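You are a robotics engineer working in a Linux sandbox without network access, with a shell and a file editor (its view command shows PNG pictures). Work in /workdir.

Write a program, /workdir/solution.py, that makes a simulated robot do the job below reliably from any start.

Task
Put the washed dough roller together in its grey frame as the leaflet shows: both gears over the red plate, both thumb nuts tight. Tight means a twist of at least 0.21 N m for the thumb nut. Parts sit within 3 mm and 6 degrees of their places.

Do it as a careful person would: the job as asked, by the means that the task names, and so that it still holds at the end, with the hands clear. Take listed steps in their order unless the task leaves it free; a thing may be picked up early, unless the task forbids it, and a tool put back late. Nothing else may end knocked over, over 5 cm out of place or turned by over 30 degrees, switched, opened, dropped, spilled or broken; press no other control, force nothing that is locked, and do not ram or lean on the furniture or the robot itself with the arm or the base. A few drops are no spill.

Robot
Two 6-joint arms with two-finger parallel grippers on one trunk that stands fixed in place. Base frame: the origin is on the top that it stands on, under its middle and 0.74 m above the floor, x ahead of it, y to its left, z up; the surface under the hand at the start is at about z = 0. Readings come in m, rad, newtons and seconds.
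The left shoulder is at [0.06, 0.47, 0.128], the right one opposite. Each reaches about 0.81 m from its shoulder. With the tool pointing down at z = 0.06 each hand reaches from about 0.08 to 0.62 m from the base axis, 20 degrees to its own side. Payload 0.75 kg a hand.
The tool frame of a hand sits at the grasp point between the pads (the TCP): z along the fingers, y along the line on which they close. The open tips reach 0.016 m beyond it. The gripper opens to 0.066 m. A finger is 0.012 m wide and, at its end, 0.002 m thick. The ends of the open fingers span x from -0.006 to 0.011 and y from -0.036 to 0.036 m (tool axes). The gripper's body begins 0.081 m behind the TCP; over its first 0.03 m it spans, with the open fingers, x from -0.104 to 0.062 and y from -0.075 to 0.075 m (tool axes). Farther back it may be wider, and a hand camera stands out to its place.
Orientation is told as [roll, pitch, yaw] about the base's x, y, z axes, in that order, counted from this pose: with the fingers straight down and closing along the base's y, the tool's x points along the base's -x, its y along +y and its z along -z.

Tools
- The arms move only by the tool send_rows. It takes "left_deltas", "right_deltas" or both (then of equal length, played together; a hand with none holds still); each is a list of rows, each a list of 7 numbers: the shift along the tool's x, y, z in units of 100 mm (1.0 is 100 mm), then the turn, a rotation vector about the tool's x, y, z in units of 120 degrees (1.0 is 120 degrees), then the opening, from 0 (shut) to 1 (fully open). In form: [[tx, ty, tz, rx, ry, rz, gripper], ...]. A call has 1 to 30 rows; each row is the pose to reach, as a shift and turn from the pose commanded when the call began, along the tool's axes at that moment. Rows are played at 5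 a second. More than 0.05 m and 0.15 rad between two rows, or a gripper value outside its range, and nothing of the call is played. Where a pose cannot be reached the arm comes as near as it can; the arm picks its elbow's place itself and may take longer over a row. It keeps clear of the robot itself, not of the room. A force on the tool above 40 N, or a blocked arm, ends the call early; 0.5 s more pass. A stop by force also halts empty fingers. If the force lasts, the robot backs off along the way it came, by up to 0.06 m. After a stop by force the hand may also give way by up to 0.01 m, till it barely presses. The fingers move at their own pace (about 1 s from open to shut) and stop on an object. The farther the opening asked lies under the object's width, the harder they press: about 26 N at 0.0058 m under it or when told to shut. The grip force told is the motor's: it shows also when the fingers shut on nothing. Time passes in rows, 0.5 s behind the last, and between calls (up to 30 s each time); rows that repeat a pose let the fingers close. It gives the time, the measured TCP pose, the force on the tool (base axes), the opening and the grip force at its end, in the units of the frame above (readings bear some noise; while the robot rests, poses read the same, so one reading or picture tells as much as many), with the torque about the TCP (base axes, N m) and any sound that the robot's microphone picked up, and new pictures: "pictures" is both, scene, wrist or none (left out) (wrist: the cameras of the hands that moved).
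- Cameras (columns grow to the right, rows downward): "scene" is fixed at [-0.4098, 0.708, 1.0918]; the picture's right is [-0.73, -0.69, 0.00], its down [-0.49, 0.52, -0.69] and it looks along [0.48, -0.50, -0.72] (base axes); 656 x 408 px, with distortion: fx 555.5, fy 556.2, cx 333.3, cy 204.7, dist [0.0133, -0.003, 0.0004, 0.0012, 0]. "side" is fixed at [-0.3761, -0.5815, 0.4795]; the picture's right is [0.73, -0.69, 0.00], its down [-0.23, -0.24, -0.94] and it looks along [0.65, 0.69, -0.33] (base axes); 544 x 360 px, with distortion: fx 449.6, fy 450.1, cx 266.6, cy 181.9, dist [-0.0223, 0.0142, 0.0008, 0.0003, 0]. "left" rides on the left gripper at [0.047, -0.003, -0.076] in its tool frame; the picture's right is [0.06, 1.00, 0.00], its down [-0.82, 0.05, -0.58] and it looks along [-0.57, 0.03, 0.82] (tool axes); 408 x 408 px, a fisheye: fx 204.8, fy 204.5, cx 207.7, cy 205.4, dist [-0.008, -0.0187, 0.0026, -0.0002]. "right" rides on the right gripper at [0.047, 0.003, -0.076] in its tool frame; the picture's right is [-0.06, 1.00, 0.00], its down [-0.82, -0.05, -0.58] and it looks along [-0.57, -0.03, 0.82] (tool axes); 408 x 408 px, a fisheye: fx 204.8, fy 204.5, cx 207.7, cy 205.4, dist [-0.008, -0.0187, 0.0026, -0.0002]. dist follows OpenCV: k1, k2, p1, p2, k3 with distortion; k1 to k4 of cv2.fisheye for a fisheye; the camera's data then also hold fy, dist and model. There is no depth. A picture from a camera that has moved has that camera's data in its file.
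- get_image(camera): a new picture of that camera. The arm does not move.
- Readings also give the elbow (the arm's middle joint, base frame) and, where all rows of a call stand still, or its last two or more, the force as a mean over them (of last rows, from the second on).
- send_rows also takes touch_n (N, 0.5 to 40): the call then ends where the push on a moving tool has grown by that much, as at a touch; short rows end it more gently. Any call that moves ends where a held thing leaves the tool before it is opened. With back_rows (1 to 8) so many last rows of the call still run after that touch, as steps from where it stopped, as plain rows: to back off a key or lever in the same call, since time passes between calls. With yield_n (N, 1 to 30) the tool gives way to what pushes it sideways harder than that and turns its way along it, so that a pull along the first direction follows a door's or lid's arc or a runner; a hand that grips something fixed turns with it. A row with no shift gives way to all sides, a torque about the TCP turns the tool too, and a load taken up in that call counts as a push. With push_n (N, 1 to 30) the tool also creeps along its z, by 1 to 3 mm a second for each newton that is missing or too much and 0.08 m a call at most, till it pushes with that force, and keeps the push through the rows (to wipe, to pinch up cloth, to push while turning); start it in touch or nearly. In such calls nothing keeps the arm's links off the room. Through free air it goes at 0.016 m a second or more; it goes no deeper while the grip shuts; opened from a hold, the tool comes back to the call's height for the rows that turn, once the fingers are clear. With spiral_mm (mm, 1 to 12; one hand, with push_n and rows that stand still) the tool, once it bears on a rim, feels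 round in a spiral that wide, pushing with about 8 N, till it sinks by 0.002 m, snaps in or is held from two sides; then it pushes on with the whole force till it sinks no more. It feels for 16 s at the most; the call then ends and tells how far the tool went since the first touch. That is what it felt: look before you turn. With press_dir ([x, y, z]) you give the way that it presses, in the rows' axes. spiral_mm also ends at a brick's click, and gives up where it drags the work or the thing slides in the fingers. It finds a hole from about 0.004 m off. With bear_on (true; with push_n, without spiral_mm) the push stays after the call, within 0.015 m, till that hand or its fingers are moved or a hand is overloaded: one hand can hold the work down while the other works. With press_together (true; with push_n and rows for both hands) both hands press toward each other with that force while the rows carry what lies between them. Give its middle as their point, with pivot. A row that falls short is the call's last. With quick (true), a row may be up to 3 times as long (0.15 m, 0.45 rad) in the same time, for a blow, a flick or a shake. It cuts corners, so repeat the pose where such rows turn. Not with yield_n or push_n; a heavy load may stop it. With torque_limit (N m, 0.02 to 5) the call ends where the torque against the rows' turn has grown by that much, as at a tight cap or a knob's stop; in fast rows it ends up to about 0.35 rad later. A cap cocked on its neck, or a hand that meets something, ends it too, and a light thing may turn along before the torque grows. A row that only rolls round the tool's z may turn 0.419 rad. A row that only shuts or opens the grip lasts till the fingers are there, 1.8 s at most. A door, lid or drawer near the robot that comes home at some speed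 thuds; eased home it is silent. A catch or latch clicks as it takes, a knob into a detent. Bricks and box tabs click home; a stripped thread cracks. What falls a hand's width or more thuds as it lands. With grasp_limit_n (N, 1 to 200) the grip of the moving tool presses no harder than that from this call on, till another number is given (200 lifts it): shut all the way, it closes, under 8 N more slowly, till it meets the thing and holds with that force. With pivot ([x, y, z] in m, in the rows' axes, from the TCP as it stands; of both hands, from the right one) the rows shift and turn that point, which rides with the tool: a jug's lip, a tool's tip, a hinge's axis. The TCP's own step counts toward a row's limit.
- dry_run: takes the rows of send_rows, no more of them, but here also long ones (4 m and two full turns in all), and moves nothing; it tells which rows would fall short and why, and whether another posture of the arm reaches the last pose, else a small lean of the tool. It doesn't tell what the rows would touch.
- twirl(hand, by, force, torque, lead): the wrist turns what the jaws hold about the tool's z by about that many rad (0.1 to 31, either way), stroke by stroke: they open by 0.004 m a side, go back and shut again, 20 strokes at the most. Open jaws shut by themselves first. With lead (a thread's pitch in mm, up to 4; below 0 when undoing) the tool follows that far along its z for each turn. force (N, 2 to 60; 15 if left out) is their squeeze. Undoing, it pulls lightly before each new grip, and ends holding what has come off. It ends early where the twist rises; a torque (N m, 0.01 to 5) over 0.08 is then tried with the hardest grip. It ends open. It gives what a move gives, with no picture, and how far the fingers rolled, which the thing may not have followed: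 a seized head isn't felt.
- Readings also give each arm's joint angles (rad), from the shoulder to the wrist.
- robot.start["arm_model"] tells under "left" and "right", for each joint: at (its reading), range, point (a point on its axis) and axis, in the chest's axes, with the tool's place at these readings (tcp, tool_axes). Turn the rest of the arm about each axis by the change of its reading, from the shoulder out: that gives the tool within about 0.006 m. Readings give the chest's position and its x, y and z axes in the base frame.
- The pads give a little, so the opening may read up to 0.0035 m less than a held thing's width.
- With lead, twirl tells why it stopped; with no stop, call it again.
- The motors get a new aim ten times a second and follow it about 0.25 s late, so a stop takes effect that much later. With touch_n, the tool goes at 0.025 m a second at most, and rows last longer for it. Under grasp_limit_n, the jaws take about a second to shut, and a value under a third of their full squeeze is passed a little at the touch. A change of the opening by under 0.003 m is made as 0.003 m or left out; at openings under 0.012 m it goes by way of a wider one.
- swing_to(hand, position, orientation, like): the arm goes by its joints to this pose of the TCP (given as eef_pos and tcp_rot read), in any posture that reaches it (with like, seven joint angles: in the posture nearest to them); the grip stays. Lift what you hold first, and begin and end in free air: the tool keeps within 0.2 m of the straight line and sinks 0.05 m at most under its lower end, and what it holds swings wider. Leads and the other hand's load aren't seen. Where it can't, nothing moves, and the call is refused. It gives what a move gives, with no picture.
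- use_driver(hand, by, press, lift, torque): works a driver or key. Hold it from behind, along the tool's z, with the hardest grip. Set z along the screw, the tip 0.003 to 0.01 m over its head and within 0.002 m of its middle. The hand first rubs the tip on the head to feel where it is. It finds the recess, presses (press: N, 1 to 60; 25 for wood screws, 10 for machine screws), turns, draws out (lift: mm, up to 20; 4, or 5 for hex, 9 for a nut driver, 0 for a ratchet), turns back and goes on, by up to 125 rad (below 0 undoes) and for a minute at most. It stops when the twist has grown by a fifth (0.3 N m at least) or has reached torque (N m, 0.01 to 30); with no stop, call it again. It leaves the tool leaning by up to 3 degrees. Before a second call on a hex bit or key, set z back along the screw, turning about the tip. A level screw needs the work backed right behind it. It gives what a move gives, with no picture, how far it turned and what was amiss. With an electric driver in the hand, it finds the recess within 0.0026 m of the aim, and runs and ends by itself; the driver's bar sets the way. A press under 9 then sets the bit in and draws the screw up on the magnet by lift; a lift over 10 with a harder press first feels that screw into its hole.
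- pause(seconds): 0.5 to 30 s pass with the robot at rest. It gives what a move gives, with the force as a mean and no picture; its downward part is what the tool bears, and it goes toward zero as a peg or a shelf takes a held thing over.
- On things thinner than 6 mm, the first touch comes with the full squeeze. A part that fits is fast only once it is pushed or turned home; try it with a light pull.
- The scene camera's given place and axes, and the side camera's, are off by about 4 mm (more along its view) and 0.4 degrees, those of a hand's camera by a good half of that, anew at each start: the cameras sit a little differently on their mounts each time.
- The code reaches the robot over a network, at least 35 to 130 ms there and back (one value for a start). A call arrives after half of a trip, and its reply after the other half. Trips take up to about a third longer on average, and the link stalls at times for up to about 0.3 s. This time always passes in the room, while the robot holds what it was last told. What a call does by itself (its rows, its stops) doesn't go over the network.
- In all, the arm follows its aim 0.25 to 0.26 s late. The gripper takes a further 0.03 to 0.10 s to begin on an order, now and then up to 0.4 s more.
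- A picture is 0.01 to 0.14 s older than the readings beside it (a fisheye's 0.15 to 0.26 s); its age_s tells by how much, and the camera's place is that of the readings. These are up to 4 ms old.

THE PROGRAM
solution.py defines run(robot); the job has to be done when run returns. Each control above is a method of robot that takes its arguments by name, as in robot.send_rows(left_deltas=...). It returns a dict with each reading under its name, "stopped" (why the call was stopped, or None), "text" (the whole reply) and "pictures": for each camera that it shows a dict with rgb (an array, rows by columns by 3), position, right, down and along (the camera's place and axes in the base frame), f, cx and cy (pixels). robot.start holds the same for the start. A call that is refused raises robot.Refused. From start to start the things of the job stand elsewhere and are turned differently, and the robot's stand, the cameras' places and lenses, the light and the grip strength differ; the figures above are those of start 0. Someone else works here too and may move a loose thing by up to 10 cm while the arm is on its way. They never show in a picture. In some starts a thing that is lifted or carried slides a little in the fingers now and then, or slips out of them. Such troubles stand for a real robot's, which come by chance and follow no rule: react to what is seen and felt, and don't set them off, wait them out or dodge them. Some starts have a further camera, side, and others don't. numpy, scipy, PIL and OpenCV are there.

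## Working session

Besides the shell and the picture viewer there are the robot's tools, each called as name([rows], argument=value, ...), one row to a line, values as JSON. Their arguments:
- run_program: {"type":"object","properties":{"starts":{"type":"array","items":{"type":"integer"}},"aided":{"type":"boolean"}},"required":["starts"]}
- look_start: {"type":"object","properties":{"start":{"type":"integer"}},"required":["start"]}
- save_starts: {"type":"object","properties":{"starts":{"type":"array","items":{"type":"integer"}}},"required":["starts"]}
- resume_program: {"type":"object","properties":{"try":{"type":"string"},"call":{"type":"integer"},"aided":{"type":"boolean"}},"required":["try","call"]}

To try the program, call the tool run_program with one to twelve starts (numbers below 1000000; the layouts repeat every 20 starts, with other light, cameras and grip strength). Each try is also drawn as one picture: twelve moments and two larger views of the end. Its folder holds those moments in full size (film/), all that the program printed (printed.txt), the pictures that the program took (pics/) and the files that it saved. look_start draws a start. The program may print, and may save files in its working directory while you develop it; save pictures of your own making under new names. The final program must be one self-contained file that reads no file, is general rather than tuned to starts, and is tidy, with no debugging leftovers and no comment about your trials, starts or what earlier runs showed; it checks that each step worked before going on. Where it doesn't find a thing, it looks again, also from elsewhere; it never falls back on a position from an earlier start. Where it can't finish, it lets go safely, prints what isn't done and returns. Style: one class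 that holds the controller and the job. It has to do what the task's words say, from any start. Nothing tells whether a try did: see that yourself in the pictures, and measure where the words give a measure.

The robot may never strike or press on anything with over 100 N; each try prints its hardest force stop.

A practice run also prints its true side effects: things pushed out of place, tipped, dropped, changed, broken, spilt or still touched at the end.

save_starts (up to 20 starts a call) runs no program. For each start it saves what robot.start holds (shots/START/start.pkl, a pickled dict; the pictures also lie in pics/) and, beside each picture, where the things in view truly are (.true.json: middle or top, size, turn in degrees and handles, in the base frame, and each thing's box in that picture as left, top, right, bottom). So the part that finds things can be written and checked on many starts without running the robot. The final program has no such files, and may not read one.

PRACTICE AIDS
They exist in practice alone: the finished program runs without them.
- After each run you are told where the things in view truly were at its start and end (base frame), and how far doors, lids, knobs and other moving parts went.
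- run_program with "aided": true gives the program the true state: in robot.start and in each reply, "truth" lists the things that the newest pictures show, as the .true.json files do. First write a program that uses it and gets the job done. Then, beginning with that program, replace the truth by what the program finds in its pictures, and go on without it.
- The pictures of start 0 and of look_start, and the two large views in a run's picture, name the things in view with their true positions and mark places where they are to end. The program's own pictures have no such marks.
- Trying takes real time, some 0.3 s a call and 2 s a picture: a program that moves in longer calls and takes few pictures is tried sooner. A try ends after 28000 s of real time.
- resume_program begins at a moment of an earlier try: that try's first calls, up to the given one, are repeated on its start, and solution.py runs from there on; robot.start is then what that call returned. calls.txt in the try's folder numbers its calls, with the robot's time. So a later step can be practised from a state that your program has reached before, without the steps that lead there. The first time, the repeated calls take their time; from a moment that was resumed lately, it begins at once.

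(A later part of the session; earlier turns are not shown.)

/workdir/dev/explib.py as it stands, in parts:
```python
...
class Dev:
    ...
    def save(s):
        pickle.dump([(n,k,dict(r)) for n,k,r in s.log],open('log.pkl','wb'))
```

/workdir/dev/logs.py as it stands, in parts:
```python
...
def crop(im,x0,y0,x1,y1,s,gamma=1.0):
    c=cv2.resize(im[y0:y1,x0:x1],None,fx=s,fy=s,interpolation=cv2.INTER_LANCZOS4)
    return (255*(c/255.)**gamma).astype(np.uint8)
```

run_program(starts=[172,173,174,175,176,177,178,179,180,181,182,183])

```text
start 172: the program ran to its end; ended at 1230 s after 696 calls; force stops 0; side effects: none; picture: runs/041_start172/film.png
truly, at the start (base frame, m): lower bearing block middle [0.442, -0.262, 0.009], turned 43.0 degrees; lower bearing block middle [0.183, -0.155, 0.009], turned 110.0 degrees; middle bearing block middle [0.274, -0.097, 0.021], turned 25.0 degrees; middle bearing block middle [0.306, -0.174, 0.021], turned 124.0 degrees; upper bearing block middle [0.184, 0.094, 0.019], turned -17.0 degrees; upper bearing block middle [0.361, -0.109, 0.019], turned 36.0 degrees; handwheel roller middle [0.244, 0.323, 0.036], turned -56.0 degrees; plain roller middle [0.314, 0.38, 0.036], turned -56.0 degrees; dough chute middle [0.516, 0.423, 0.017], turned -73.0 degrees; dough chute middle [0.541, -0.318, 0.017], turned -146.0 degrees; bridge bar middle [0.45, 0.276, 0.006], turned -88.0 degrees; thumb nut middle [0.429, 0.436, 0.008], turned 119.0 degrees; thumb nut middle [0.374, -0.185, 0.008], turned -154.0 degrees; roller rest middle [0.273, 0.359, 0.02], turned -56.0 degrees
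truly, at the end (base frame, m): lower bearing block middle [0.32, 0.135, 0.039], turned -90.0 degrees; lower bearing block middle [0.32, 0.005, 0.039], turned 90.0 degrees; middle bearing block middle [0.32, 0.135, 0.069], turned -90.0 degrees; middle bearing block middle [0.32, 0.005, 0.069], turned -90.0 degrees; upper bearing block middle [0.32, 0.135, 0.108], turned 90.0 degrees; upper bearing block middle [0.32, 0.005, 0.108], turned -90.0 degrees; handwheel roller middle [0.32, 0.056, 0.048], turned -90.0 degrees; plain roller middle [0.32, 0.063, 0.089], turned -90.0 degrees; dough chute middle [0.373, 0.07, 0.063], turned 90.0 degrees; dough chute middle [0.267, 0.07, 0.063], turned -90.0 degrees; bridge bar middle [0.321, 0.07, 0.134], turned 90.0 degrees; thumb nut middle [0.293, 0.135, 0.148], turned 112.0 degrees; thumb nut middle [0.347, 0.005, 0.148], turned 131.0 degrees; roller rest middle [0.272, 0.359, 0.02], turned -56.0 degrees
The bridge bar slipped out of the fingers.
Done. The thumb nuts took 0.30 and 0.36 N m.

start 173: the program ran to its end; ended at 1169 s after 682 calls; force stops 0; side effects: none; picture: runs/041_start173/film.png
truly, at the start (base frame, m): lower bearing block middle [0.493, -0.147, 0.009], turned -61.0 degrees; lower bearing block middle [0.331, -0.14, 0.009], turned 125.0 degrees; middle bearing block middle [0.107, -0.228, 0.021], turned -46.0 degrees; middle bearing block middle [0.139, 0.03, 0.021], turned -151.0 degrees; upper bearing block middle [0.406, -0.151, 0.019], turned -33.0 degrees; upper bearing block middle [0.411, -0.227, 0.019], turned -47.0 degrees; handwheel roller middle [0.213, 0.277, 0.036], turned -114.0 degrees; plain roller middle [0.299, 0.248, 0.036], turned -114.0 degrees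; dough chute middle [0.422, 0.191, 0.017], turned 88.0 degrees; dough chute middle [0.319, -0.309, 0.017], turned 119.0 degrees; bridge bar middle [0.451, 0.002, 0.006], turned -91.0 degrees; thumb nut middle [0.499, 0.367, 0.008], turned -127.0 degrees; thumb nut middle [0.552, -0.262, 0.008], turned 138.0 degrees; roller rest middle [0.26, 0.272, 0.02], turned -114.0 degrees; dough roller leaflet middle [0.634, 0.02, 0.133], turned -90.0 degrees
truly, at the end (base frame, m): lower bearing block middle [0.32, -0.045, 0.039], turned -90.0 degrees; lower bearing block middle [0.32, 0.085, 0.039], turned -90.0 degrees; middle bearing block middle [0.32, -0.045, 0.069], turned 90.0 degrees; middle bearing block middle [0.32, 0.085, 0.069], turned -90.0 degrees; upper bearing block middle [0.32, 0.085, 0.108], turned -90.0 degrees; upper bearing block middle [0.32, -0.045, 0.108], turned 90.0 degrees; handwheel roller middle [0.32, 0.004, 0.048], turned -90.0 degrees; plain roller middle [0.32, 0.013, 0.089], turned -90.0 degrees; dough chute middle [0.373, 0.02, 0.063], turned 90.0 degrees; dough chute middle [0.267, 0.02, 0.063], turned -90.0 degrees; bridge bar middle [0.321, 0.019, 0.134], turned -90.0 degrees; thumb nut middle [0.293, 0.085, 0.148], turned -121.0 degrees; thumb nut middle [0.347, -0.045, 0.148], turned -168.0 degrees; roller rest middle [0.26, 0.272, 0.02], turned -114.0 degrees
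Done. The thumb nuts took 0.45 and 0.32 N m.

start 174: the program ran to its end; ended at 1170 s after 678 calls; force stops 0; side effects: none; picture: runs/041_start174/film.png
truly, at the start (base frame, m): lower bearing block middle [0.384, -0.113, 0.009], turned 56.0 degrees; lower bearing block middle [0.153, -0.071, 0.009], turned -164.0 degrees; middle bearing block middle [0.259, -0.208, 0.021], turned 109.0 degrees; middle bearing block middle [0.259, -0.152, 0.021], turned -100.0 degrees; upper bearing block middle [0.466, -0.29, 0.019], turned 166.0 degrees; upper bearing block middle [0.318, -0.11, 0.019], turned 14.0 degrees; handwheel roller middle [0.204, 0.36, 0.036], turned -100.0 degrees; plain roller middle [0.294, 0.353, 0.036], turned -100.0 degrees; dough chute middle [0.42, 0.469, 0.017], turned 14.0 degrees; dough chute middle [0.396, -0.196, 0.017], turned -169.0 degrees; bridge bar middle [0.479, -0.001, 0.006], turned -87.0 degrees; thumb nut middle [0.5, 0.31, 0.008], turned 105.0 degrees; thumb nut middle [0.538, -0.252, 0.008], turned 11.0 degrees; dough roller leaflet middle [0.634, 0.07, 0.133], turned -90.0 degrees; roller rest middle [0.25, 0.367, 0.02], turned -100.0 degrees
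truly, at the end (base frame, m): lower bearing block middle [0.32, 0.005, 0.039], turned -90.0 degrees; lower bearing block middle [0.32, 0.135, 0.039], turned 90.0 degrees; middle bearing block middle [0.32, 0.005, 0.069], turned 90.0 degrees; middle bearing block middle [0.321, 0.135, 0.069], turned -90.0 degrees; upper bearing block middle [0.32, 0.005, 0.108], turned 90.0 degrees; upper bearing block middle [0.32, 0.135, 0.108], turned -90.0 degrees; handwheel roller middle [0.32, 0.056, 0.048], turned -90.0 degrees; plain roller middle [0.321, 0.064, 0.089], turned -90.0 degrees; dough chute middle [0.373, 0.07, 0.063], turned 90.0 degrees; dough chute middle [0.267, 0.07, 0.063], turned 90.0 degrees; bridge bar middle [0.321, 0.07, 0.134], turned -90.0 degrees; thumb nut middle [0.293, 0.135, 0.148], turned 68.0 degrees; thumb nut middle [0.347, 0.005, 0.148], turned -51.0 degrees; roller rest middle [0.251, 0.366, 0.02], turned -100.0 degrees
Done. The thumb nuts took 0.30 and 0.34 N m.

start 175: the program ran to its end; ended at 1195 s after 734 calls; force stops 0; side effects: none; picture: runs/041_start175/film.png
truly, at the start (base frame, m): lower bearing block middle [0.536, -0.435, 0.009], turned -49.0 degrees; lower bearing block middle [0.186, -0.053, 0.009], turned 94.0 degrees; middle bearing block middle [0.39, 0.13, 0.021], turned -26.0 degrees; middle bearing block middle [0.361, -0.358, 0.021], turned -73.0 degrees; upper bearing block middle [0.552, -0.359, 0.019], turned -111.0 degrees; upper bearing block middle [0.238, -0.25, 0.019], turned 107.0 degrees; handwheel roller middle [0.174, 0.255, 0.036], turned -111.0 degrees; plain roller middle [0.262, 0.232, 0.036], turned -111.0 degrees; dough chute middle [0.402, 0.261, 0.017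], turned -31.0 degrees; dough chute middle [0.474, -0.26, 0.017], turned 86.0 degrees; bridge bar middle [0.46, -0.042, 0.006], turned -86.0 degrees; thumb nut middle [0.586, 0.279, 0.008], turned 38.0 degrees; thumb nut middle [0.434, -0.356, 0.008], turned -133.0 degrees; roller rest middle [0.221, 0.253, 0.02], turned -111.0 degrees
truly, at the end (base frame, m): lower bearing block middle [0.32, -0.095, 0.039], turned -90.0 degrees; lower bearing block middle [0.32, 0.035, 0.039], turned -90.0 degrees; middle bearing block middle [0.32, 0.035, 0.069], turned -90.0 degrees; middle bearing block middle [0.32, -0.095, 0.069], turned -90.0 degrees; upper bearing block middle [0.321, 0.035, 0.108], turned -90.0 degrees; upper bearing block middle [0.32, -0.095, 0.108], turned -90.0 degrees; handwheel roller middle [0.32, -0.045, 0.048], turned -90.0 degrees; plain roller middle [0.32, -0.037, 0.089], turned -90.0 degrees; dough chute middle [0.267, -0.03, 0.063], turned 90.0 degrees; dough chute middle [0.373, -0.03, 0.063], turned -90.0 degrees; bridge bar middle [0.32, -0.03, 0.134], turned -90.0 degrees; thumb nut middle [0.293, 0.035, 0.148], turned 22.0 degrees; thumb nut middle [0.347, -0.095, 0.148], turned 41.0 degrees; roller rest middle [0.198, 0.245, 0.02], turned -93.0 degrees
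Done. The thumb nuts took 0.35 and 0.35 N m.

start 176: the program ran to its end; ended at 1123 s after 668 calls; force stops 0; side effects: none; picture: runs/041_start176/film.png
truly, at the start (base frame, m): lower bearing block middle [0.383, -0.365, 0.009], turned 101.0 degrees; lower bearing block middle [0.176, -0.245, 0.009], turned -5.0 degrees; middle bearing block middle [0.087, 0.026, 0.021], turned -26.0 degrees; middle bearing block middle [0.368, -0.097, 0.021], turned -87.0 degrees; upper bearing block middle [0.202, -0.151, 0.019], turned 171.0 degrees; upper bearing block middle [0.079, -0.133, 0.019], turned -24.0 degrees; handwheel roller middle [0.135, 0.246, 0.036], turned -91.0 degrees; plain roller middle [0.225, 0.253, 0.036], turned -91.0 degrees; dough chute middle [0.335, 0.206, 0.017], turned 61.0 degrees; dough chute middle [0.477, -0.267, 0.017], turned -27.0 degrees; bridge bar middle [0.365, 0.033, 0.006], turned -93.0 degrees; thumb nut middle [0.466, 0.306, 0.008], turned 150.0 degrees; thumb nut middle [0.339, -0.164, 0.008], turned 33.0 degrees; dough roller leaflet middle [0.523, 0.038, 0.133], turned -89.0 degrees; roller rest middle [0.18, 0.259, 0.02], turned -91.0 degrees
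truly, at the end (base frame, m): lower bearing block middle [0.22, 0.085, 0.039], turned -90.0 degrees; lower bearing block middle [0.22, -0.045, 0.039], turned -90.0 degrees; middle bearing block middle [0.22, 0.085, 0.069], turned -90.0 degrees; middle bearing block middle [0.22, -0.045, 0.069], turned -90.0 degrees; upper bearing block middle [0.22, -0.045, 0.108], turned 90.0 degrees; upper bearing block middle [0.22, 0.085, 0.108], turned -90.0 degrees; handwheel roller middle [0.22, 0.005, 0.048], turned -90.0 degrees; plain roller middle [0.22, 0.014, 0.089], turned -90.0 degrees; dough chute middle [0.273, 0.02, 0.063], turned -90.0 degrees; dough chute middle [0.167, 0.02, 0.063], turned 90.0 degrees; bridge bar middle [0.22, 0.02, 0.134], turned 90.0 degrees; thumb nut middle [0.193, 0.085, 0.148], turned 64.0 degrees; thumb nut middle [0.247, -0.045, 0.148], turned -172.0 degrees; roller rest middle [0.181, 0.259, 0.02], turned -91.0 degrees
Done. The thumb nuts took 0.42 and 0.30 N m.

start 177: the program ran to its end; ended at 1107 s after 666 calls; force stops 0; side effects: none; picture: runs/041_start177/film.png
truly, at the start (base frame, m): lower bearing block middle [0.094, -0.059, 0.009], turned 155.0 degrees; lower bearing block middle [0.252, -0.35, 0.009], turned -124.0 degrees; middle bearing block middle [0.403, -0.393, 0.021], turned 141.0 degrees; middle bearing block middle [0.292, -0.407, 0.021], turned -86.0 degrees; upper bearing block middle [0.394, -0.231, 0.019], turned 105.0 degrees; upper bearing block middle [0.509, -0.325, 0.019], turned 180.0 degrees; handwheel roller middle [0.142, 0.249, 0.036], turned -116.0 degrees; plain roller middle [0.227, 0.217, 0.036], turned -116.0 degrees; dough chute middle [0.468, 0.383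, 0.017], turned -117.0 degrees; dough chute middle [0.187, -0.219, 0.017], turned 173.0 degrees; bridge bar middle [0.414, -0.019, 0.006], turned 81.0 degrees; thumb nut middle [0.456, 0.258, 0.008], turned 19.0 degrees; thumb nut middle [0.335, -0.319, 0.008], turned -7.0 degrees; roller rest middle [0.188, 0.243, 0.02], turned -116.0 degrees
truly, at the end (base frame, m): lower bearing block middle [0.27, 0.035, 0.039], turned 90.0 degrees; lower bearing block middle [0.27, -0.095, 0.039], turned 90.0 degrees; middle bearing block middle [0.27, 0.035, 0.069], turned 90.0 degrees; middle bearing block middle [0.27, -0.095, 0.069], turned -90.0 degrees; upper bearing block middle [0.27, -0.095, 0.108], turned 90.0 degrees; upper bearing block middle [0.27, 0.035, 0.108], turned 90.0 degrees; handwheel roller middle [0.27, -0.045, 0.048], turned -90.0 degrees; plain roller middle [0.271, -0.036, 0.089], turned -90.0 degrees; dough chute middle [0.217, -0.03, 0.063], turned 90.0 degrees; dough chute middle [0.323, -0.03, 0.063], turned -90.0 degrees; bridge bar middle [0.27, -0.031, 0.134], turned 90.0 degrees; thumb nut middle [0.243, 0.035, 0.148], turned 14.0 degrees; thumb nut middle [0.297, -0.095, 0.148], turned -164.0 degrees; roller rest middle [0.188, 0.243, 0.02], turned -116.0 degrees
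Done. The thumb nuts took 0.43 and 0.29 N m.

start 178: the program ran to its end; ended at 1105 s after 708 calls; force stops 1, the hardest at 40 N; side effects: none; picture: runs/041_start178/film.png
truly, at the start (base frame, m): lower bearing block middle [0.405, -0.291, 0.009], turned -140.0 degrees; lower bearing block middle [0.35, -0.363, 0.009], turned 95.0 degrees; middle bearing block middle [0.166, 0.082, 0.021], turned 29.0 degrees; middle bearing block middle [0.137, -0.046, 0.021], turned -59.0 degrees; upper bearing block middle [0.422, 0.087, 0.019], turned 133.0 degrees; upper bearing block middle [0.539, -0.413, 0.019], turned -167.0 degrees; handwheel roller middle [0.185, 0.251, 0.036], turned -118.0 degrees; plain roller middle [0.268, 0.216, 0.036], turned -118.0 degrees; dough chute middle [0.345, -0.222, 0.017], turned 178.0 degrees; dough chute middle [0.443, -0.43, 0.017], turned 90.0 degrees; bridge bar middle [0.467, -0.03, 0.006], turned -90.0 degrees; thumb nut middle [0.387, 0.204, 0.008], turned -159.0 degrees; thumb nut middle [0.209, -0.275, 0.008], turned 157.0 degrees; roller rest middle [0.23, 0.243, 0.02], turned -118.0 degrees
truly, at the end (base frame, m): lower bearing block middle [0.32, 0.035, 0.039], turned 90.0 degrees; lower bearing block middle [0.32, -0.095, 0.039], turned 90.0 degrees; middle bearing block middle [0.32, 0.035, 0.069], turned 90.0 degrees; middle bearing block middle [0.32, -0.095, 0.069], turned 90.0 degrees; upper bearing block middle [0.32, 0.035, 0.108], turned -91.0 degrees; upper bearing block middle [0.32, -0.095, 0.108], turned 90.0 degrees; handwheel roller middle [0.32, -0.044, 0.048], turned -90.0 degrees; plain roller middle [0.32, -0.037, 0.089], turned -90.0 degrees; dough chute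 middle [0.373, -0.031, 0.063], turned 90.0 degrees; dough chute middle [0.267, -0.03, 0.063], turned -89.0 degrees; bridge bar middle [0.32, -0.03, 0.134], turned -90.0 degrees; thumb nut middle [0.293, 0.035, 0.148], turned -157.0 degrees; thumb nut middle [0.347, -0.095, 0.148], turned -18.0 degrees; roller rest middle [0.229, 0.244, 0.02], turned -118.0 degrees
The thumb nut slipped out of the fingers.
Done. The thumb nuts took 0.43 and 0.32 N m.

start 179: the program ran to its end; ended at 1222 s after 734 calls; force stops 0; side effects: none; picture: runs/041_start179/film.png
truly, at the start (base frame, m): lower bearing block middle [0.2, 0.069, 0.009], turned -68.0 degrees; lower bearing block middle [0.537, -0.312, 0.009], turned 65.0 degrees; middle bearing block middle [0.474, -0.147, 0.021], turned 56.0 degrees; middle bearing block middle [0.132, -0.145, 0.021], turned -71.0 degrees; upper bearing block middle [0.413, -0.178, 0.019], turned 82.0 degrees; upper bearing block middle [0.496, -0.224, 0.019], turned 30.0 degrees; handwheel roller middle [0.197, 0.316, 0.036], turned -109.0 degrees; plain roller middle [0.285, 0.296, 0.036], turned -109.0 degrees; dough chute middle [0.486, 0.302, 0.017], turned -93.0 degrees; dough chute middle [0.333, -0.297, 0.017], turned 124.0 degrees; bridge bar middle [0.467, 0.02, 0.006], turned -90.0 degrees; thumb nut middle [0.494, 0.155, 0.008], turned 165.0 degrees; thumb nut middle [0.343, -0.151, 0.008], turned -30.0 degrees; roller rest middle [0.244, 0.316, 0.02], turned -109.0 degrees; dough roller leaflet middle [0.634, 0.02, 0.133], turned -90.0 degrees
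truly, at the end (base frame, m): lower bearing block middle [0.32, 0.085, 0.039], turned 90.0 degrees; lower bearing block middle [0.32, -0.045, 0.039], turned 90.0 degrees; middle bearing block middle [0.32, 0.085, 0.069], turned -90.0 degrees; middle bearing block middle [0.32, -0.045, 0.069], turned -90.0 degrees; upper bearing block middle [0.32, 0.085, 0.108], turned -90.0 degrees; upper bearing block middle [0.32, -0.045, 0.108], turned 90.0 degrees; handwheel roller middle [0.32, 0.005, 0.048], turned -90.0 degrees; plain roller middle [0.32, 0.014, 0.089], turned -90.0 degrees; dough chute middle [0.373, 0.02, 0.063], turned 90.0 degrees; dough chute middle [0.267, 0.02, 0.063], turned -90.0 degrees; bridge bar middle [0.32, 0.02, 0.134], turned -90.0 degrees; thumb nut middle [0.293, 0.085, 0.148], turned 97.0 degrees; thumb nut middle [0.347, -0.045, 0.148], turned -122.0 degrees; roller rest middle [0.245, 0.315, 0.02], turned -108.0 degrees
Done. The thumb nuts took 0.31 and 0.32 N m.

start 180: the program ran to its end; ended at 1083 s after 656 calls; force stops 0; side effects: none; picture: runs/041_start180/film.png
truly, at the start (base frame, m): lower bearing block middle [0.151, 0.135, 0.009], turned 105.0 degrees; lower bearing block middle [0.443, -0.132, 0.009], turned 74.0 degrees; middle bearing block middle [0.109, -0.023, 0.021], turned -29.0 degrees; middle bearing block middle [0.127, -0.113, 0.021], turned 94.0 degrees; upper bearing block middle [0.138, 0.071, 0.019], turned 54.0 degrees; upper bearing block middle [0.512, -0.27, 0.019], turned 116.0 degrees; handwheel roller middle [0.142, 0.269, 0.036], turned -76.0 degrees; plain roller middle [0.227, 0.299, 0.036], turned -76.0 degrees; dough chute middle [0.396, 0.149, 0.017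], turned -129.0 degrees; dough chute middle [0.35, -0.195, 0.017], turned -93.0 degrees; bridge bar middle [0.412, -0.015, 0.006], turned -87.0 degrees; thumb nut middle [0.599, 0.288, 0.008], turned 32.0 degrees; thumb nut middle [0.188, -0.162, 0.008], turned 17.0 degrees; roller rest middle [0.181, 0.294, 0.02], turned -76.0 degrees; dough roller leaflet middle [0.577, 0.006, 0.133], turned -90.0 degrees
truly, at the end (base frame, m): lower bearing block middle [0.27, 0.085, 0.039], turned -90.0 degrees; lower bearing block middle [0.27, -0.045, 0.039], turned -90.0 degrees; middle bearing block middle [0.27, 0.085, 0.069], turned -90.0 degrees; middle bearing block middle [0.27, -0.045, 0.069], turned 90.0 degrees; upper bearing block middle [0.27, 0.085, 0.108], turned -90.0 degrees; upper bearing block middle [0.27, -0.045, 0.108], turned 90.0 degrees; handwheel roller middle [0.271, 0.005, 0.048], turned -90.0 degrees; plain roller middle [0.27, 0.014, 0.089], turned -90.0 degrees; dough chute middle [0.217, 0.02, 0.063], turned 90.0 degrees; dough chute middle [0.323, 0.02, 0.063], turned -90.0 degrees; bridge bar middle [0.269, 0.021, 0.134], turned -90.0 degrees; thumb nut middle [0.243, 0.085, 0.148], turned -103.0 degrees; thumb nut middle [0.297, -0.045, 0.148], turned -164.0 degrees; roller rest middle [0.182, 0.294, 0.02], turned -76.0 degrees
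Done. The thumb nuts took 0.36 and 0.32 N m.

start 181: the program ran to its end; ended at 1219 s after 722 calls; force stops 0; side effects: none; picture: runs/041_start181/film.png
truly, at the start (base frame, m): lower bearing block middle [0.429, -0.407, 0.009], turned 68.0 degrees; lower bearing block middle [0.437, -0.258, 0.009], turned -22.0 degrees; middle bearing block middle [0.213, 0.01, 0.021], turned -27.0 degrees; middle bearing block middle [0.158, -0.122, 0.021], turned 82.0 degrees; upper bearing block middle [0.203, -0.24, 0.019], turned -141.0 degrees; upper bearing block middle [0.373, -0.267, 0.019], turned 29.0 degrees; handwheel roller middle [0.32, 0.164, 0.036], turned -91.0 degrees; plain roller middle [0.41, 0.17, 0.036], turned -91.0 degrees; dough chute middle [0.52, 0.221, 0.017], turned 25.0 degrees; dough chute middle [0.336, -0.372, 0.017], turned 3.0 degrees; bridge bar middle [0.453, -0.03, 0.006], turned -86.0 degrees; thumb nut middle [0.654, 0.224, 0.008], turned -63.0 degrees; thumb nut middle [0.241, -0.344, 0.008], turned 150.0 degrees; roller rest middle [0.365, 0.177, 0.02], turned -91.0 degrees
truly, at the end (base frame, m): lower bearing block middle [0.32, -0.145, 0.039], turned -90.0 degrees; lower bearing block middle [0.32, -0.015, 0.039], turned 90.0 degrees; middle bearing block middle [0.32, -0.015, 0.069], turned 90.0 degrees; middle bearing block middle [0.32, -0.145, 0.069], turned 90.0 degrees; upper bearing block middle [0.32, -0.015, 0.108], turned -90.0 degrees; upper bearing block middle [0.32, -0.145, 0.108], turned 90.0 degrees; handwheel roller middle [0.32, -0.094, 0.048], turned -90.0 degrees; plain roller middle [0.32, -0.086, 0.089], turned -90.0 degrees; dough chute middle [0.267, -0.08, 0.063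], turned 89.0 degrees; dough chute middle [0.373, -0.08, 0.063], turned -90.0 degrees; bridge bar middle [0.319, -0.079, 0.134], turned -90.0 degrees; thumb nut middle [0.293, -0.015, 0.148], turned 114.0 degrees; thumb nut middle [0.347, -0.145, 0.148], turned -25.0 degrees; roller rest middle [0.365, 0.177, 0.02], turned -92.0 degrees
Done. The thumb nuts took 0.35 and 0.33 N m.

start 182: the program ran to its end; ended at 1093 s after 666 calls; force stops 0; side effects: none; picture: runs/041_start182/film.png
truly, at the start (base frame, m): lower bearing block middle [0.352, -0.111, 0.009], turned 27.0 degrees; lower bearing block middle [0.245, -0.1, 0.009], turned -8.0 degrees; middle bearing block middle [0.088, -0.039, 0.021], turned -107.0 degrees; middle bearing block middle [0.411, -0.106, 0.021], turned -154.0 degrees; upper bearing block middle [0.266, -0.247, 0.019], turned -35.0 degrees; upper bearing block middle [0.358, -0.189, 0.019], turned -81.0 degrees; handwheel roller middle [0.215, 0.35, 0.036], turned -93.0 degrees; plain roller middle [0.305, 0.354, 0.036], turned -93.0 degrees; dough chute middle [0.439, 0.259, 0.017], turned 62.0 degrees; dough chute middle [0.485, -0.132, 0.017], turned -96.0 degrees; bridge bar middle [0.468, 0.103, 0.006], turned 87.0 degrees; thumb nut middle [0.585, 0.378, 0.008], turned 162.0 degrees; thumb nut middle [0.431, -0.032, 0.008], turned 71.0 degrees; roller rest middle [0.259, 0.362, 0.02], turned -93.0 degrees; dough roller leaflet middle [0.631, 0.064, 0.133], turned -90.0 degrees
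truly, at the end (base frame, m): lower bearing block middle [0.32, 0.005, 0.039], turned 90.0 degrees; lower bearing block middle [0.32, 0.135, 0.039], turned -90.0 degrees; middle bearing block middle [0.32, 0.135, 0.069], turned -90.0 degrees; middle bearing block middle [0.32, 0.005, 0.069], turned 90.0 degrees; upper bearing block middle [0.32, 0.135, 0.108], turned -90.0 degrees; upper bearing block middle [0.32, 0.005, 0.108], turned -90.0 degrees; handwheel roller middle [0.32, 0.055, 0.048], turned -90.0 degrees; plain roller middle [0.32, 0.064, 0.089], turned -90.0 degrees; dough chute middle [0.373, 0.07, 0.063], turned -90.0 degrees; dough chute middle [0.267, 0.07, 0.063], turned -89.0 degrees; bridge bar middle [0.319, 0.07, 0.134], turned -90.0 degrees; thumb nut middle [0.293, 0.135, 0.148], turned 154.0 degrees; thumb nut middle [0.347, 0.005, 0.148], turned 177.0 degrees; roller rest middle [0.26, 0.362, 0.02], turned -93.0 degrees
Done. The thumb nuts took 0.29 and 0.35 N m.

start 183: the program ran to its end; ended at 1148 s after 669 calls; force stops 0; side effects: none; picture: runs/041_start183/film.png
truly, at the start (base frame, m): lower bearing block middle [0.313, -0.215, 0.009], turned 159.0 degrees; lower bearing block middle [0.277, -0.104, 0.009], turned 33.0 degrees; middle bearing block middle [0.166, -0.254, 0.021], turned 127.0 degrees; middle bearing block middle [0.465, -0.201, 0.021], turned -140.0 degrees; upper bearing block middle [0.031, -0.115, 0.019], turned 81.0 degrees; upper bearing block middle [0.44, -0.324, 0.019], turned -35.0 degrees; handwheel roller middle [0.245, 0.337, 0.036], turned -86.0 degrees; plain roller middle [0.334, 0.352, 0.036], turned -86.0 degrees; dough chute middle [0.539, 0.402, 0.017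], turned 51.0 degrees; dough chute middle [0.366, -0.122, 0.017], turned -94.0 degrees; bridge bar middle [0.356, 0.033, 0.006], turned -95.0 degrees; thumb nut middle [0.056, 0.344, 0.008], turned -13.0 degrees; thumb nut middle [0.247, -0.235, 0.008], turned 80.0 degrees; dough roller leaflet middle [0.523, 0.071, 0.133], turned -88.0 degrees; roller rest middle [0.288, 0.355, 0.02], turned -86.0 degrees
truly, at the end (base frame, m): lower bearing block middle [0.22, 0.005, 0.039], turned 90.0 degrees; lower bearing block middle [0.22, 0.135, 0.039], turned -90.0 degrees; middle bearing block middle [0.22, 0.005, 0.069], turned -90.0 degrees; middle bearing block middle [0.22, 0.135, 0.069], turned -90.0 degrees; upper bearing block middle [0.22, 0.135, 0.108], turned 90.0 degrees; upper bearing block middle [0.22, 0.005, 0.108], turned -90.0 degrees; handwheel roller middle [0.22, 0.055, 0.048], turned -90.0 degrees; plain roller middle [0.22, 0.064, 0.089], turned -90.0 degrees; dough chute middle [0.273, 0.07, 0.063], turned -90.0 degrees; dough chute middle [0.167, 0.07, 0.063], turned -90.0 degrees; bridge bar middle [0.22, 0.069, 0.134], turned -90.0 degrees; thumb nut middle [0.193, 0.135, 0.148], turned -127.0 degrees; thumb nut middle [0.247, 0.005, 0.148], turned -102.0 degrees; roller rest middle [0.288, 0.355, 0.02], turned -86.0 degrees
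Done. The thumb nuts took 0.45 and 0.32 N m.
```

View /workdir/runs/041_start175/film.png

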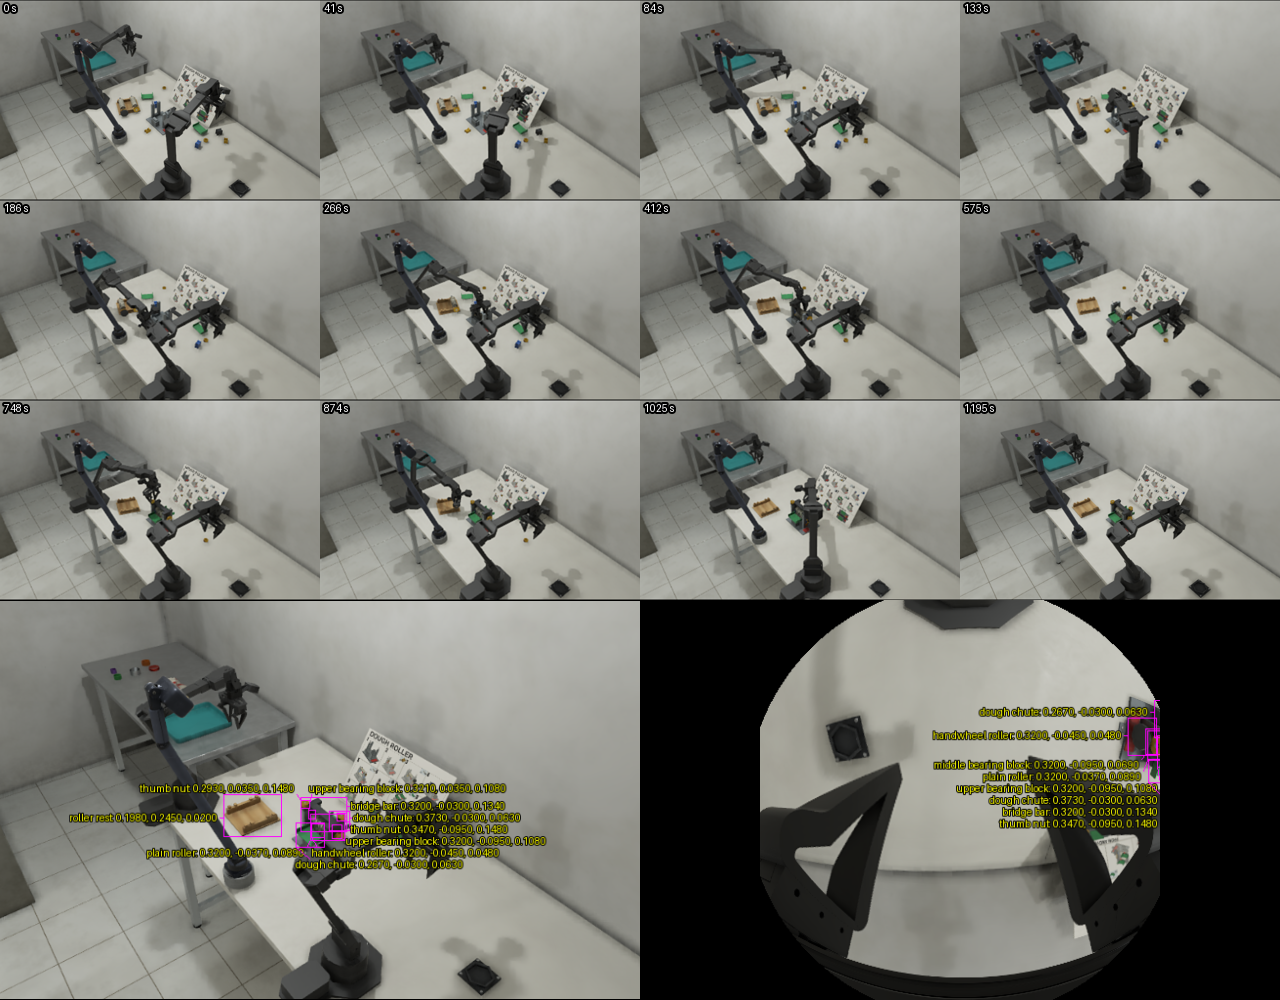

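```bash
cd /workdir && ls runs/041_start175/pics | grep png | tr '\n' ' ' | head -c 3500; echo; ls runs/041_start175/film
```

```text
000_left.png 000_right.png 000_scene.png 000_side.png 006_right.png 009_right.png 011_right.png 014_right.png 017_right.png 019_right.png 022_right.png 025_right.png 027_right.png 031_left.png 034_left.png 036_left.png 039_left.png 042_left.png 045_left.png 048_left.png 051_left.png 053_left.png 059_right.png 061_right.png 063_right.png 073_right.png 078_right.png 086_right.png 103_right.png 108_left.png 120_left.png 123_left.png 125_left.png 133_left.png 137_left.png 148_left.png 150_left.png 157_left.png 160_left.png 162_left.png 179_left.png 183_left.png 186_right.png 195_right.png 197_right.png 211_right.png 214_left.png 222_left.png 224_left.png 234_left.png 236_left.png 245_left.png 247_left.png 249_left.png 270_left.png 276_right.png 283_right.png 287_right.png 296_right.png 298_right.png 300_right.png 302_right.png 310_right.png 312_right.png 316_right.png 326_right.png 329_left.png 336_left.png 340_left.png 349_left.png 355_right.png 357_right.png 364_right.png 367_right.png 382_right.png 385_right.png 387_right.png 395_right.png 397_right.png 407_right.png 412_left.png 419_left.png 421_left.png 555_left.png 557_left.png 559_left.png 561_left.png 573_left.png 575_left.png 577_left.png 593_left.png 595_left.png 598_left.png 602_right.png 604_right.png 606_right.png 613_right.png 617_right.png 784_right.png 787_right.png 790_right.png 
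00_0s.png
01_41s.png
02_84s.png
03_133s.png
04_186s.png
05_266s.png
06_412s.png
07_575s.png
08_748s.png
09_874s.png
10_1025s.png
11_1195s.png
```

```bash
cd /workdir && python - <<'E'
from PIL import Image, ImageDraw
import glob
fs=sorted(glob.glob('runs/041_start175/film/*.png'))
im=Image.open(fs[0]); W,H=im.size; print(W,H)
out=Image.new('RGB',(4*320,3*260))
for i,f in enumerate(fs):
    im=Image.open(f).convert('RGB')
    c=im.crop((int(W*0.31),int(H*0.40),int(W*0.52),int(H*0.40)+int(W*0.21*260/320))).resize((320,260),Image.LANCZOS)
    ImageDraw.Draw(c).text((4,4),f.split('/')[-1],fill='red')
    out.paste(c,(i%4*320,i//4*260))
out.save('v/rest175.png')
E
```

```text
640 400
```

View /workdir/v/rest175.png

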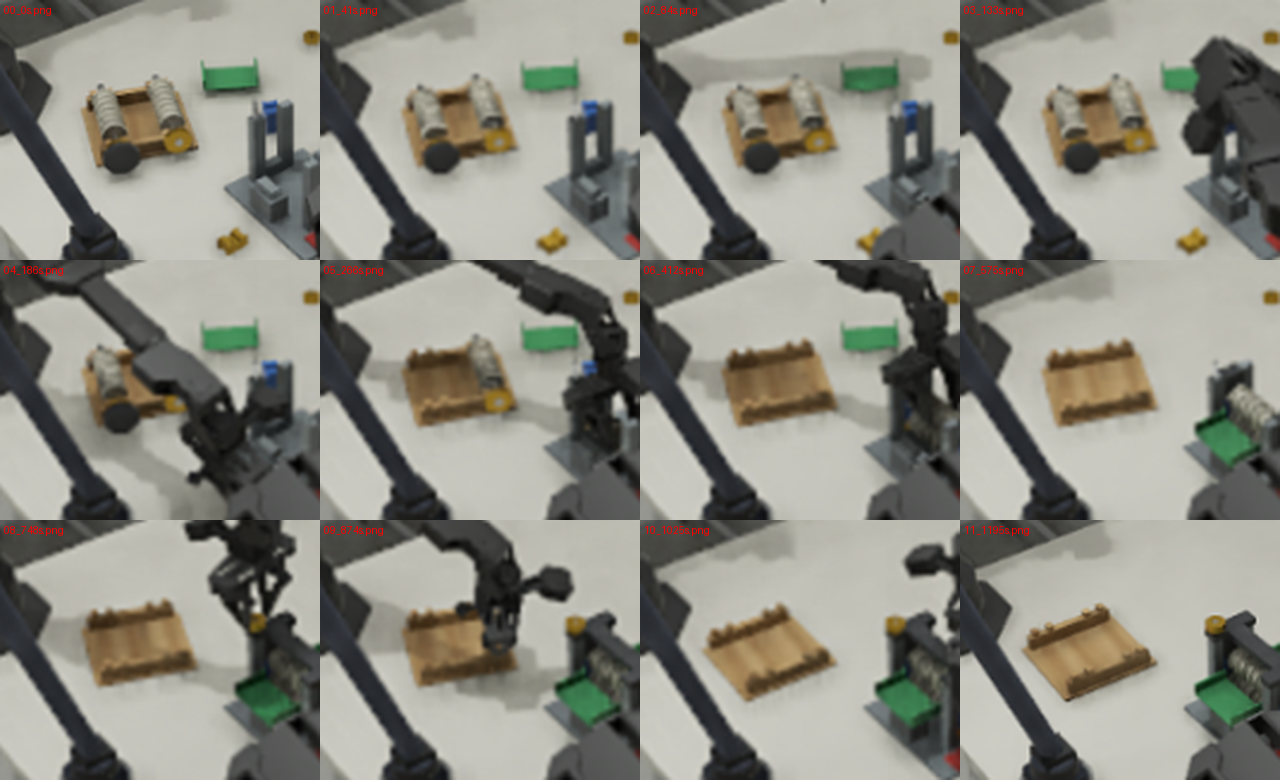

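```bash
cd /workdir && awk '$2>770 && $2<1030' runs/041_start175/calls.txt | awk '{printf "%s:%s:%s ", $1,$2,substr($4,1,4)}' | fold -w 200 | head -30; python - <<'E'
from PIL import Image, ImageDraw
import json
ns=['421_left','555_left','557_left','559_left','561_left','573_left','575_left','577_left','593_left','595_left','598_left','602_right']
out=Image.new('RGB',(4*380,3*380))
for i,n in enumerate(ns):
    c=Image.open(f'/workdir/runs/041_start175/pics/{n}.png').convert('RGB').resize((380,380))
    ImageDraw.Draw(c).text((4,4),n,fill='red')
    out.paste(c,(i%4*380,i//4*380))
out.save('/workdir/v/rest175b.png')
E
```

```text
427:770.6:send 428:771.6:send 429:772.5:send 430:773.7:send 431:774.9:send 432:775.8:send 433:777.0:send 434:777.9:send 435:778.9:send 436:780.0:send 437:781.0:send 438:782.1:send 439:783.1:send 440:7
84.2:send 441:785.2:send 442:786.2:send 443:787.1:send 444:788.1:send 445:789.0:send 446:790.0:send 447:791.4:send 448:793.3:send 449:795.3:send 450:796.2:send 451:797.2:send 452:798.1:send 453:799.7:
send 454:800.7:send 455:801.6:send 456:802.6:send 457:803.5:send 458:804.5:send 459:805.4:send 460:806.6:send 461:807.5:send 462:808.5:send 463:809.5:send 464:810.4:send 465:811.4:send 466:812.5:send 
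467:813.5:send 468:814.6:send 469:815.6:send 470:816.5:send 471:817.5:send 472:818.5:send 473:819.4:send 474:820.4:send 475:821.7:send 476:823.7:send 477:825.7:send 478:826.7:send 479:827.7:send 480:8
28.6:send 481:829.6:send 482:830.5:send 483:831.5:send 484:832.9:send 485:833.8:send 486:834.8:send 487:835.7:send 488:836.7:send 489:837.8:send 490:838.8:send 491:839.9:send 492:841.1:send 493:842.0:
send 494:843.0:send 495:844.0:send 496:845.1:send 497:846.1:send 498:847.0:send 499:848.0:send 500:848.9:send 501:850.3:send 502:851.8:send 503:855.5:send 504:855.6:get_ 505:869.5:send 506:869.5:get_ 
507:871.2:send 508:871.2:get_ 509:872.9:send 510:873.0:get_ 511:874.3:send 512:875.8:send 513:876.8:send 514:877.7:send 515:879.3:send 516:880.2:send 517:881.8:send 518:883.6:send 519:884.9:send 520:8
88.4:send 521:888.4:get_ 522:891.4:send 523:891.5:get_ 524:905.1:send 525:905.1:get_ 526:906.2:send 527:907.8:send 528:908.7:send 529:909.7:send 530:910.6:send 531:911.6:send 532:912.5:send 533:913.5:
send 534:915.1:send 535:916.0:send 536:917.6:send 537:919.3:send 538:920.7:send 539:923.5:send 540:923.6:get_ 541:926.6:send 542:926.7:get_ 543:941.9:send 544:946.3:send 545:946.3:get_ 546:951.8:send 
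547:953.1:send 548:956.2:send 549:956.3:get_ 550:958.1:send 551:958.1:get_ 552:959.9:send 553:960.0:get_ 554:961.3:send 555:962.8:send 556:963.8:send 557:964.7:send 558:966.1:send 559:967.9:send 560:9
67.9:get_ 561:973.3:send 562:975.0:send 563:975.1:get_ 564:976.7:send 565:978.6:send 566:980.6:send 567:982.5:send 568:984.5:send 569:985.4:send 570:986.8:send 571:987.8:send 572:989.1:send 573:991.1:
send 574:993.1:send 575:994.1:send 576:995.0:send 577:996.0:send 578:997.0:send 579:998.3:send 580:1000.3:send 581:1002.2:send 582:1004.2:send 583:1005.1:send 584:1006.2:send 585:1007.1:send 586:1008.
1:send 587:1009.1:send 588:1010.0:send 589:1011.4:send 590:1013.3:send 591:1015.3:send 592:1016.2:send 593:1017.2:send 594:1018.5:send 595:1019.5:send 596:1020.5:send 597:1021.4:send 598:1022.6:send 5
99:1023.7:send 600:1024.9:send 601:1026.0:send 602:1027.2:send 603:1028.2:send 604:1029.1:send 
```

View /workdir/v/rest175b.png

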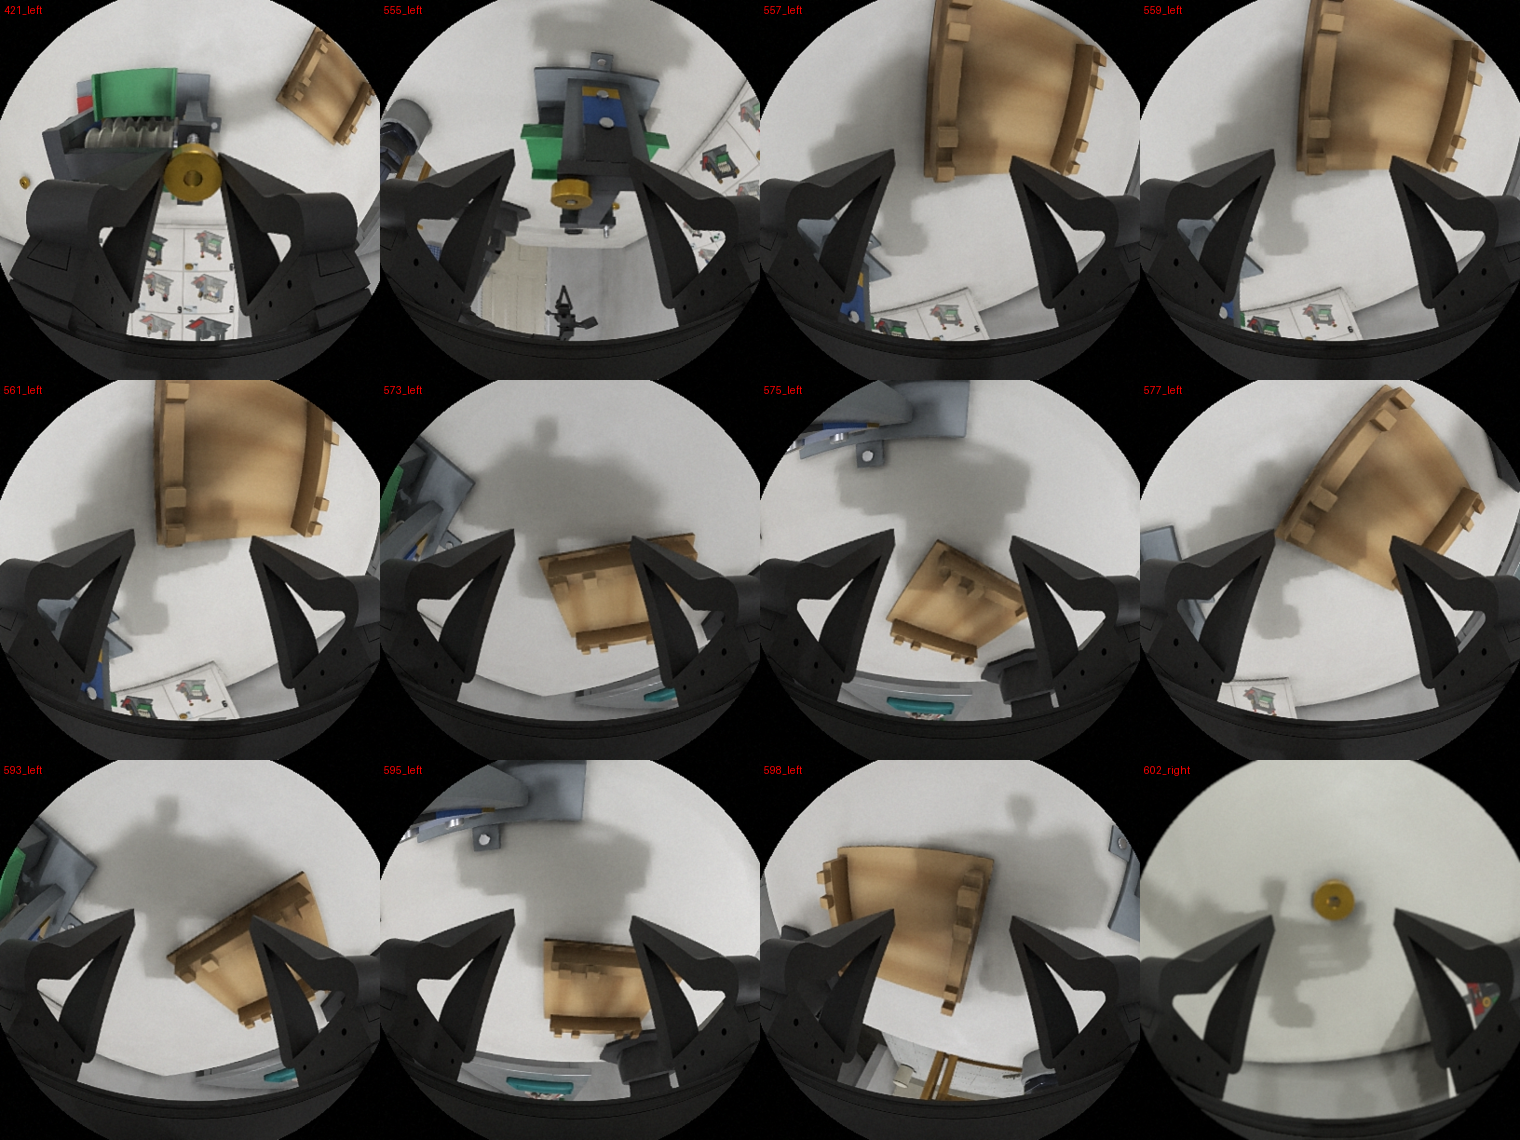

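```bash
cd /workdir && wc -l src/*.py && cat build.py && ls dev | head -100 | tr '\n' ' '
```

```text
   249 src/a_geometry.py
   248 src/b_models.py
   418 src/c_vision.py
   114 src/d_arms.py
   403 src/e_job.py
   225 src/f_track.py
   197 src/g_plan.py
   448 src/h_act.py
  2302 total
"""python build.py dev [state.pkl [hook]] | final"""
import sys,glob,re,os
src=''.join(open(f).read() for f in sorted(glob.glob('/workdir/src/[a-z]_*.py')))
if sys.argv[1]=='dev':
    src+=open('/workdir/dev/devtail.py').read()
    if os.environ.get('DROP'): src+=f"DROP = {os.environ['DROP']}\n"
    for k in ('ONLY','UNTIL'):
        if os.environ.get(k): src+=f"{k} = {os.environ[k]}\n"
    if len(sys.argv)>2: src+=f'RESUME = {os.path.abspath(glob.glob(sys.argv[2])[0])!r}\n'
    if len(sys.argv)>3: src+='HOOK = True\n'
else:
    src=''.join(l for l in src.splitlines(True) if not l.rstrip().endswith('#D'))
compile(src,'solution.py','exec'); open('/workdir/solution.py','w').write(src); print(len(src.splitlines()),'lines')
__pycache__ ba.py cal0.py cases.py devtail.py e1.py e2.py e3.py e4.py e5.py e6.py ed.py explib.py final_020.py fr3.pkl fr3b.pkl frames.pkl geo.py hook.py kin.py lib.py logs.py models.py p1.py p2.py p3.py p4.py p5.py p6.py p7.py parts0.pkl plot.py rol.py shape.py show.py solution_final_a.py src_018 src_020 src_026 src_028 src_036 starts.pkl sum.py t1.py t10.py t11.py t12.py t13.py t14.py t15.py t16.py t17.py t18.py t19.py t2.py t20.py t21.py t22.py t23.py t24.py t25.py t26.py t27.py t28.py t29.py t3.py t30.py t31.py t32.py t4.py t40.py t41.py t42.py t43.py t44.py t45.py t46.py t47.py t48.py t49.py t5.py t50.py t51.py t52.py t53.py t54.py t55.py t56.py t57.py t58.py t59.py t6.py t60.py t61.py t62.py t63.py t64.py t65.py t66.py t67.py 
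```

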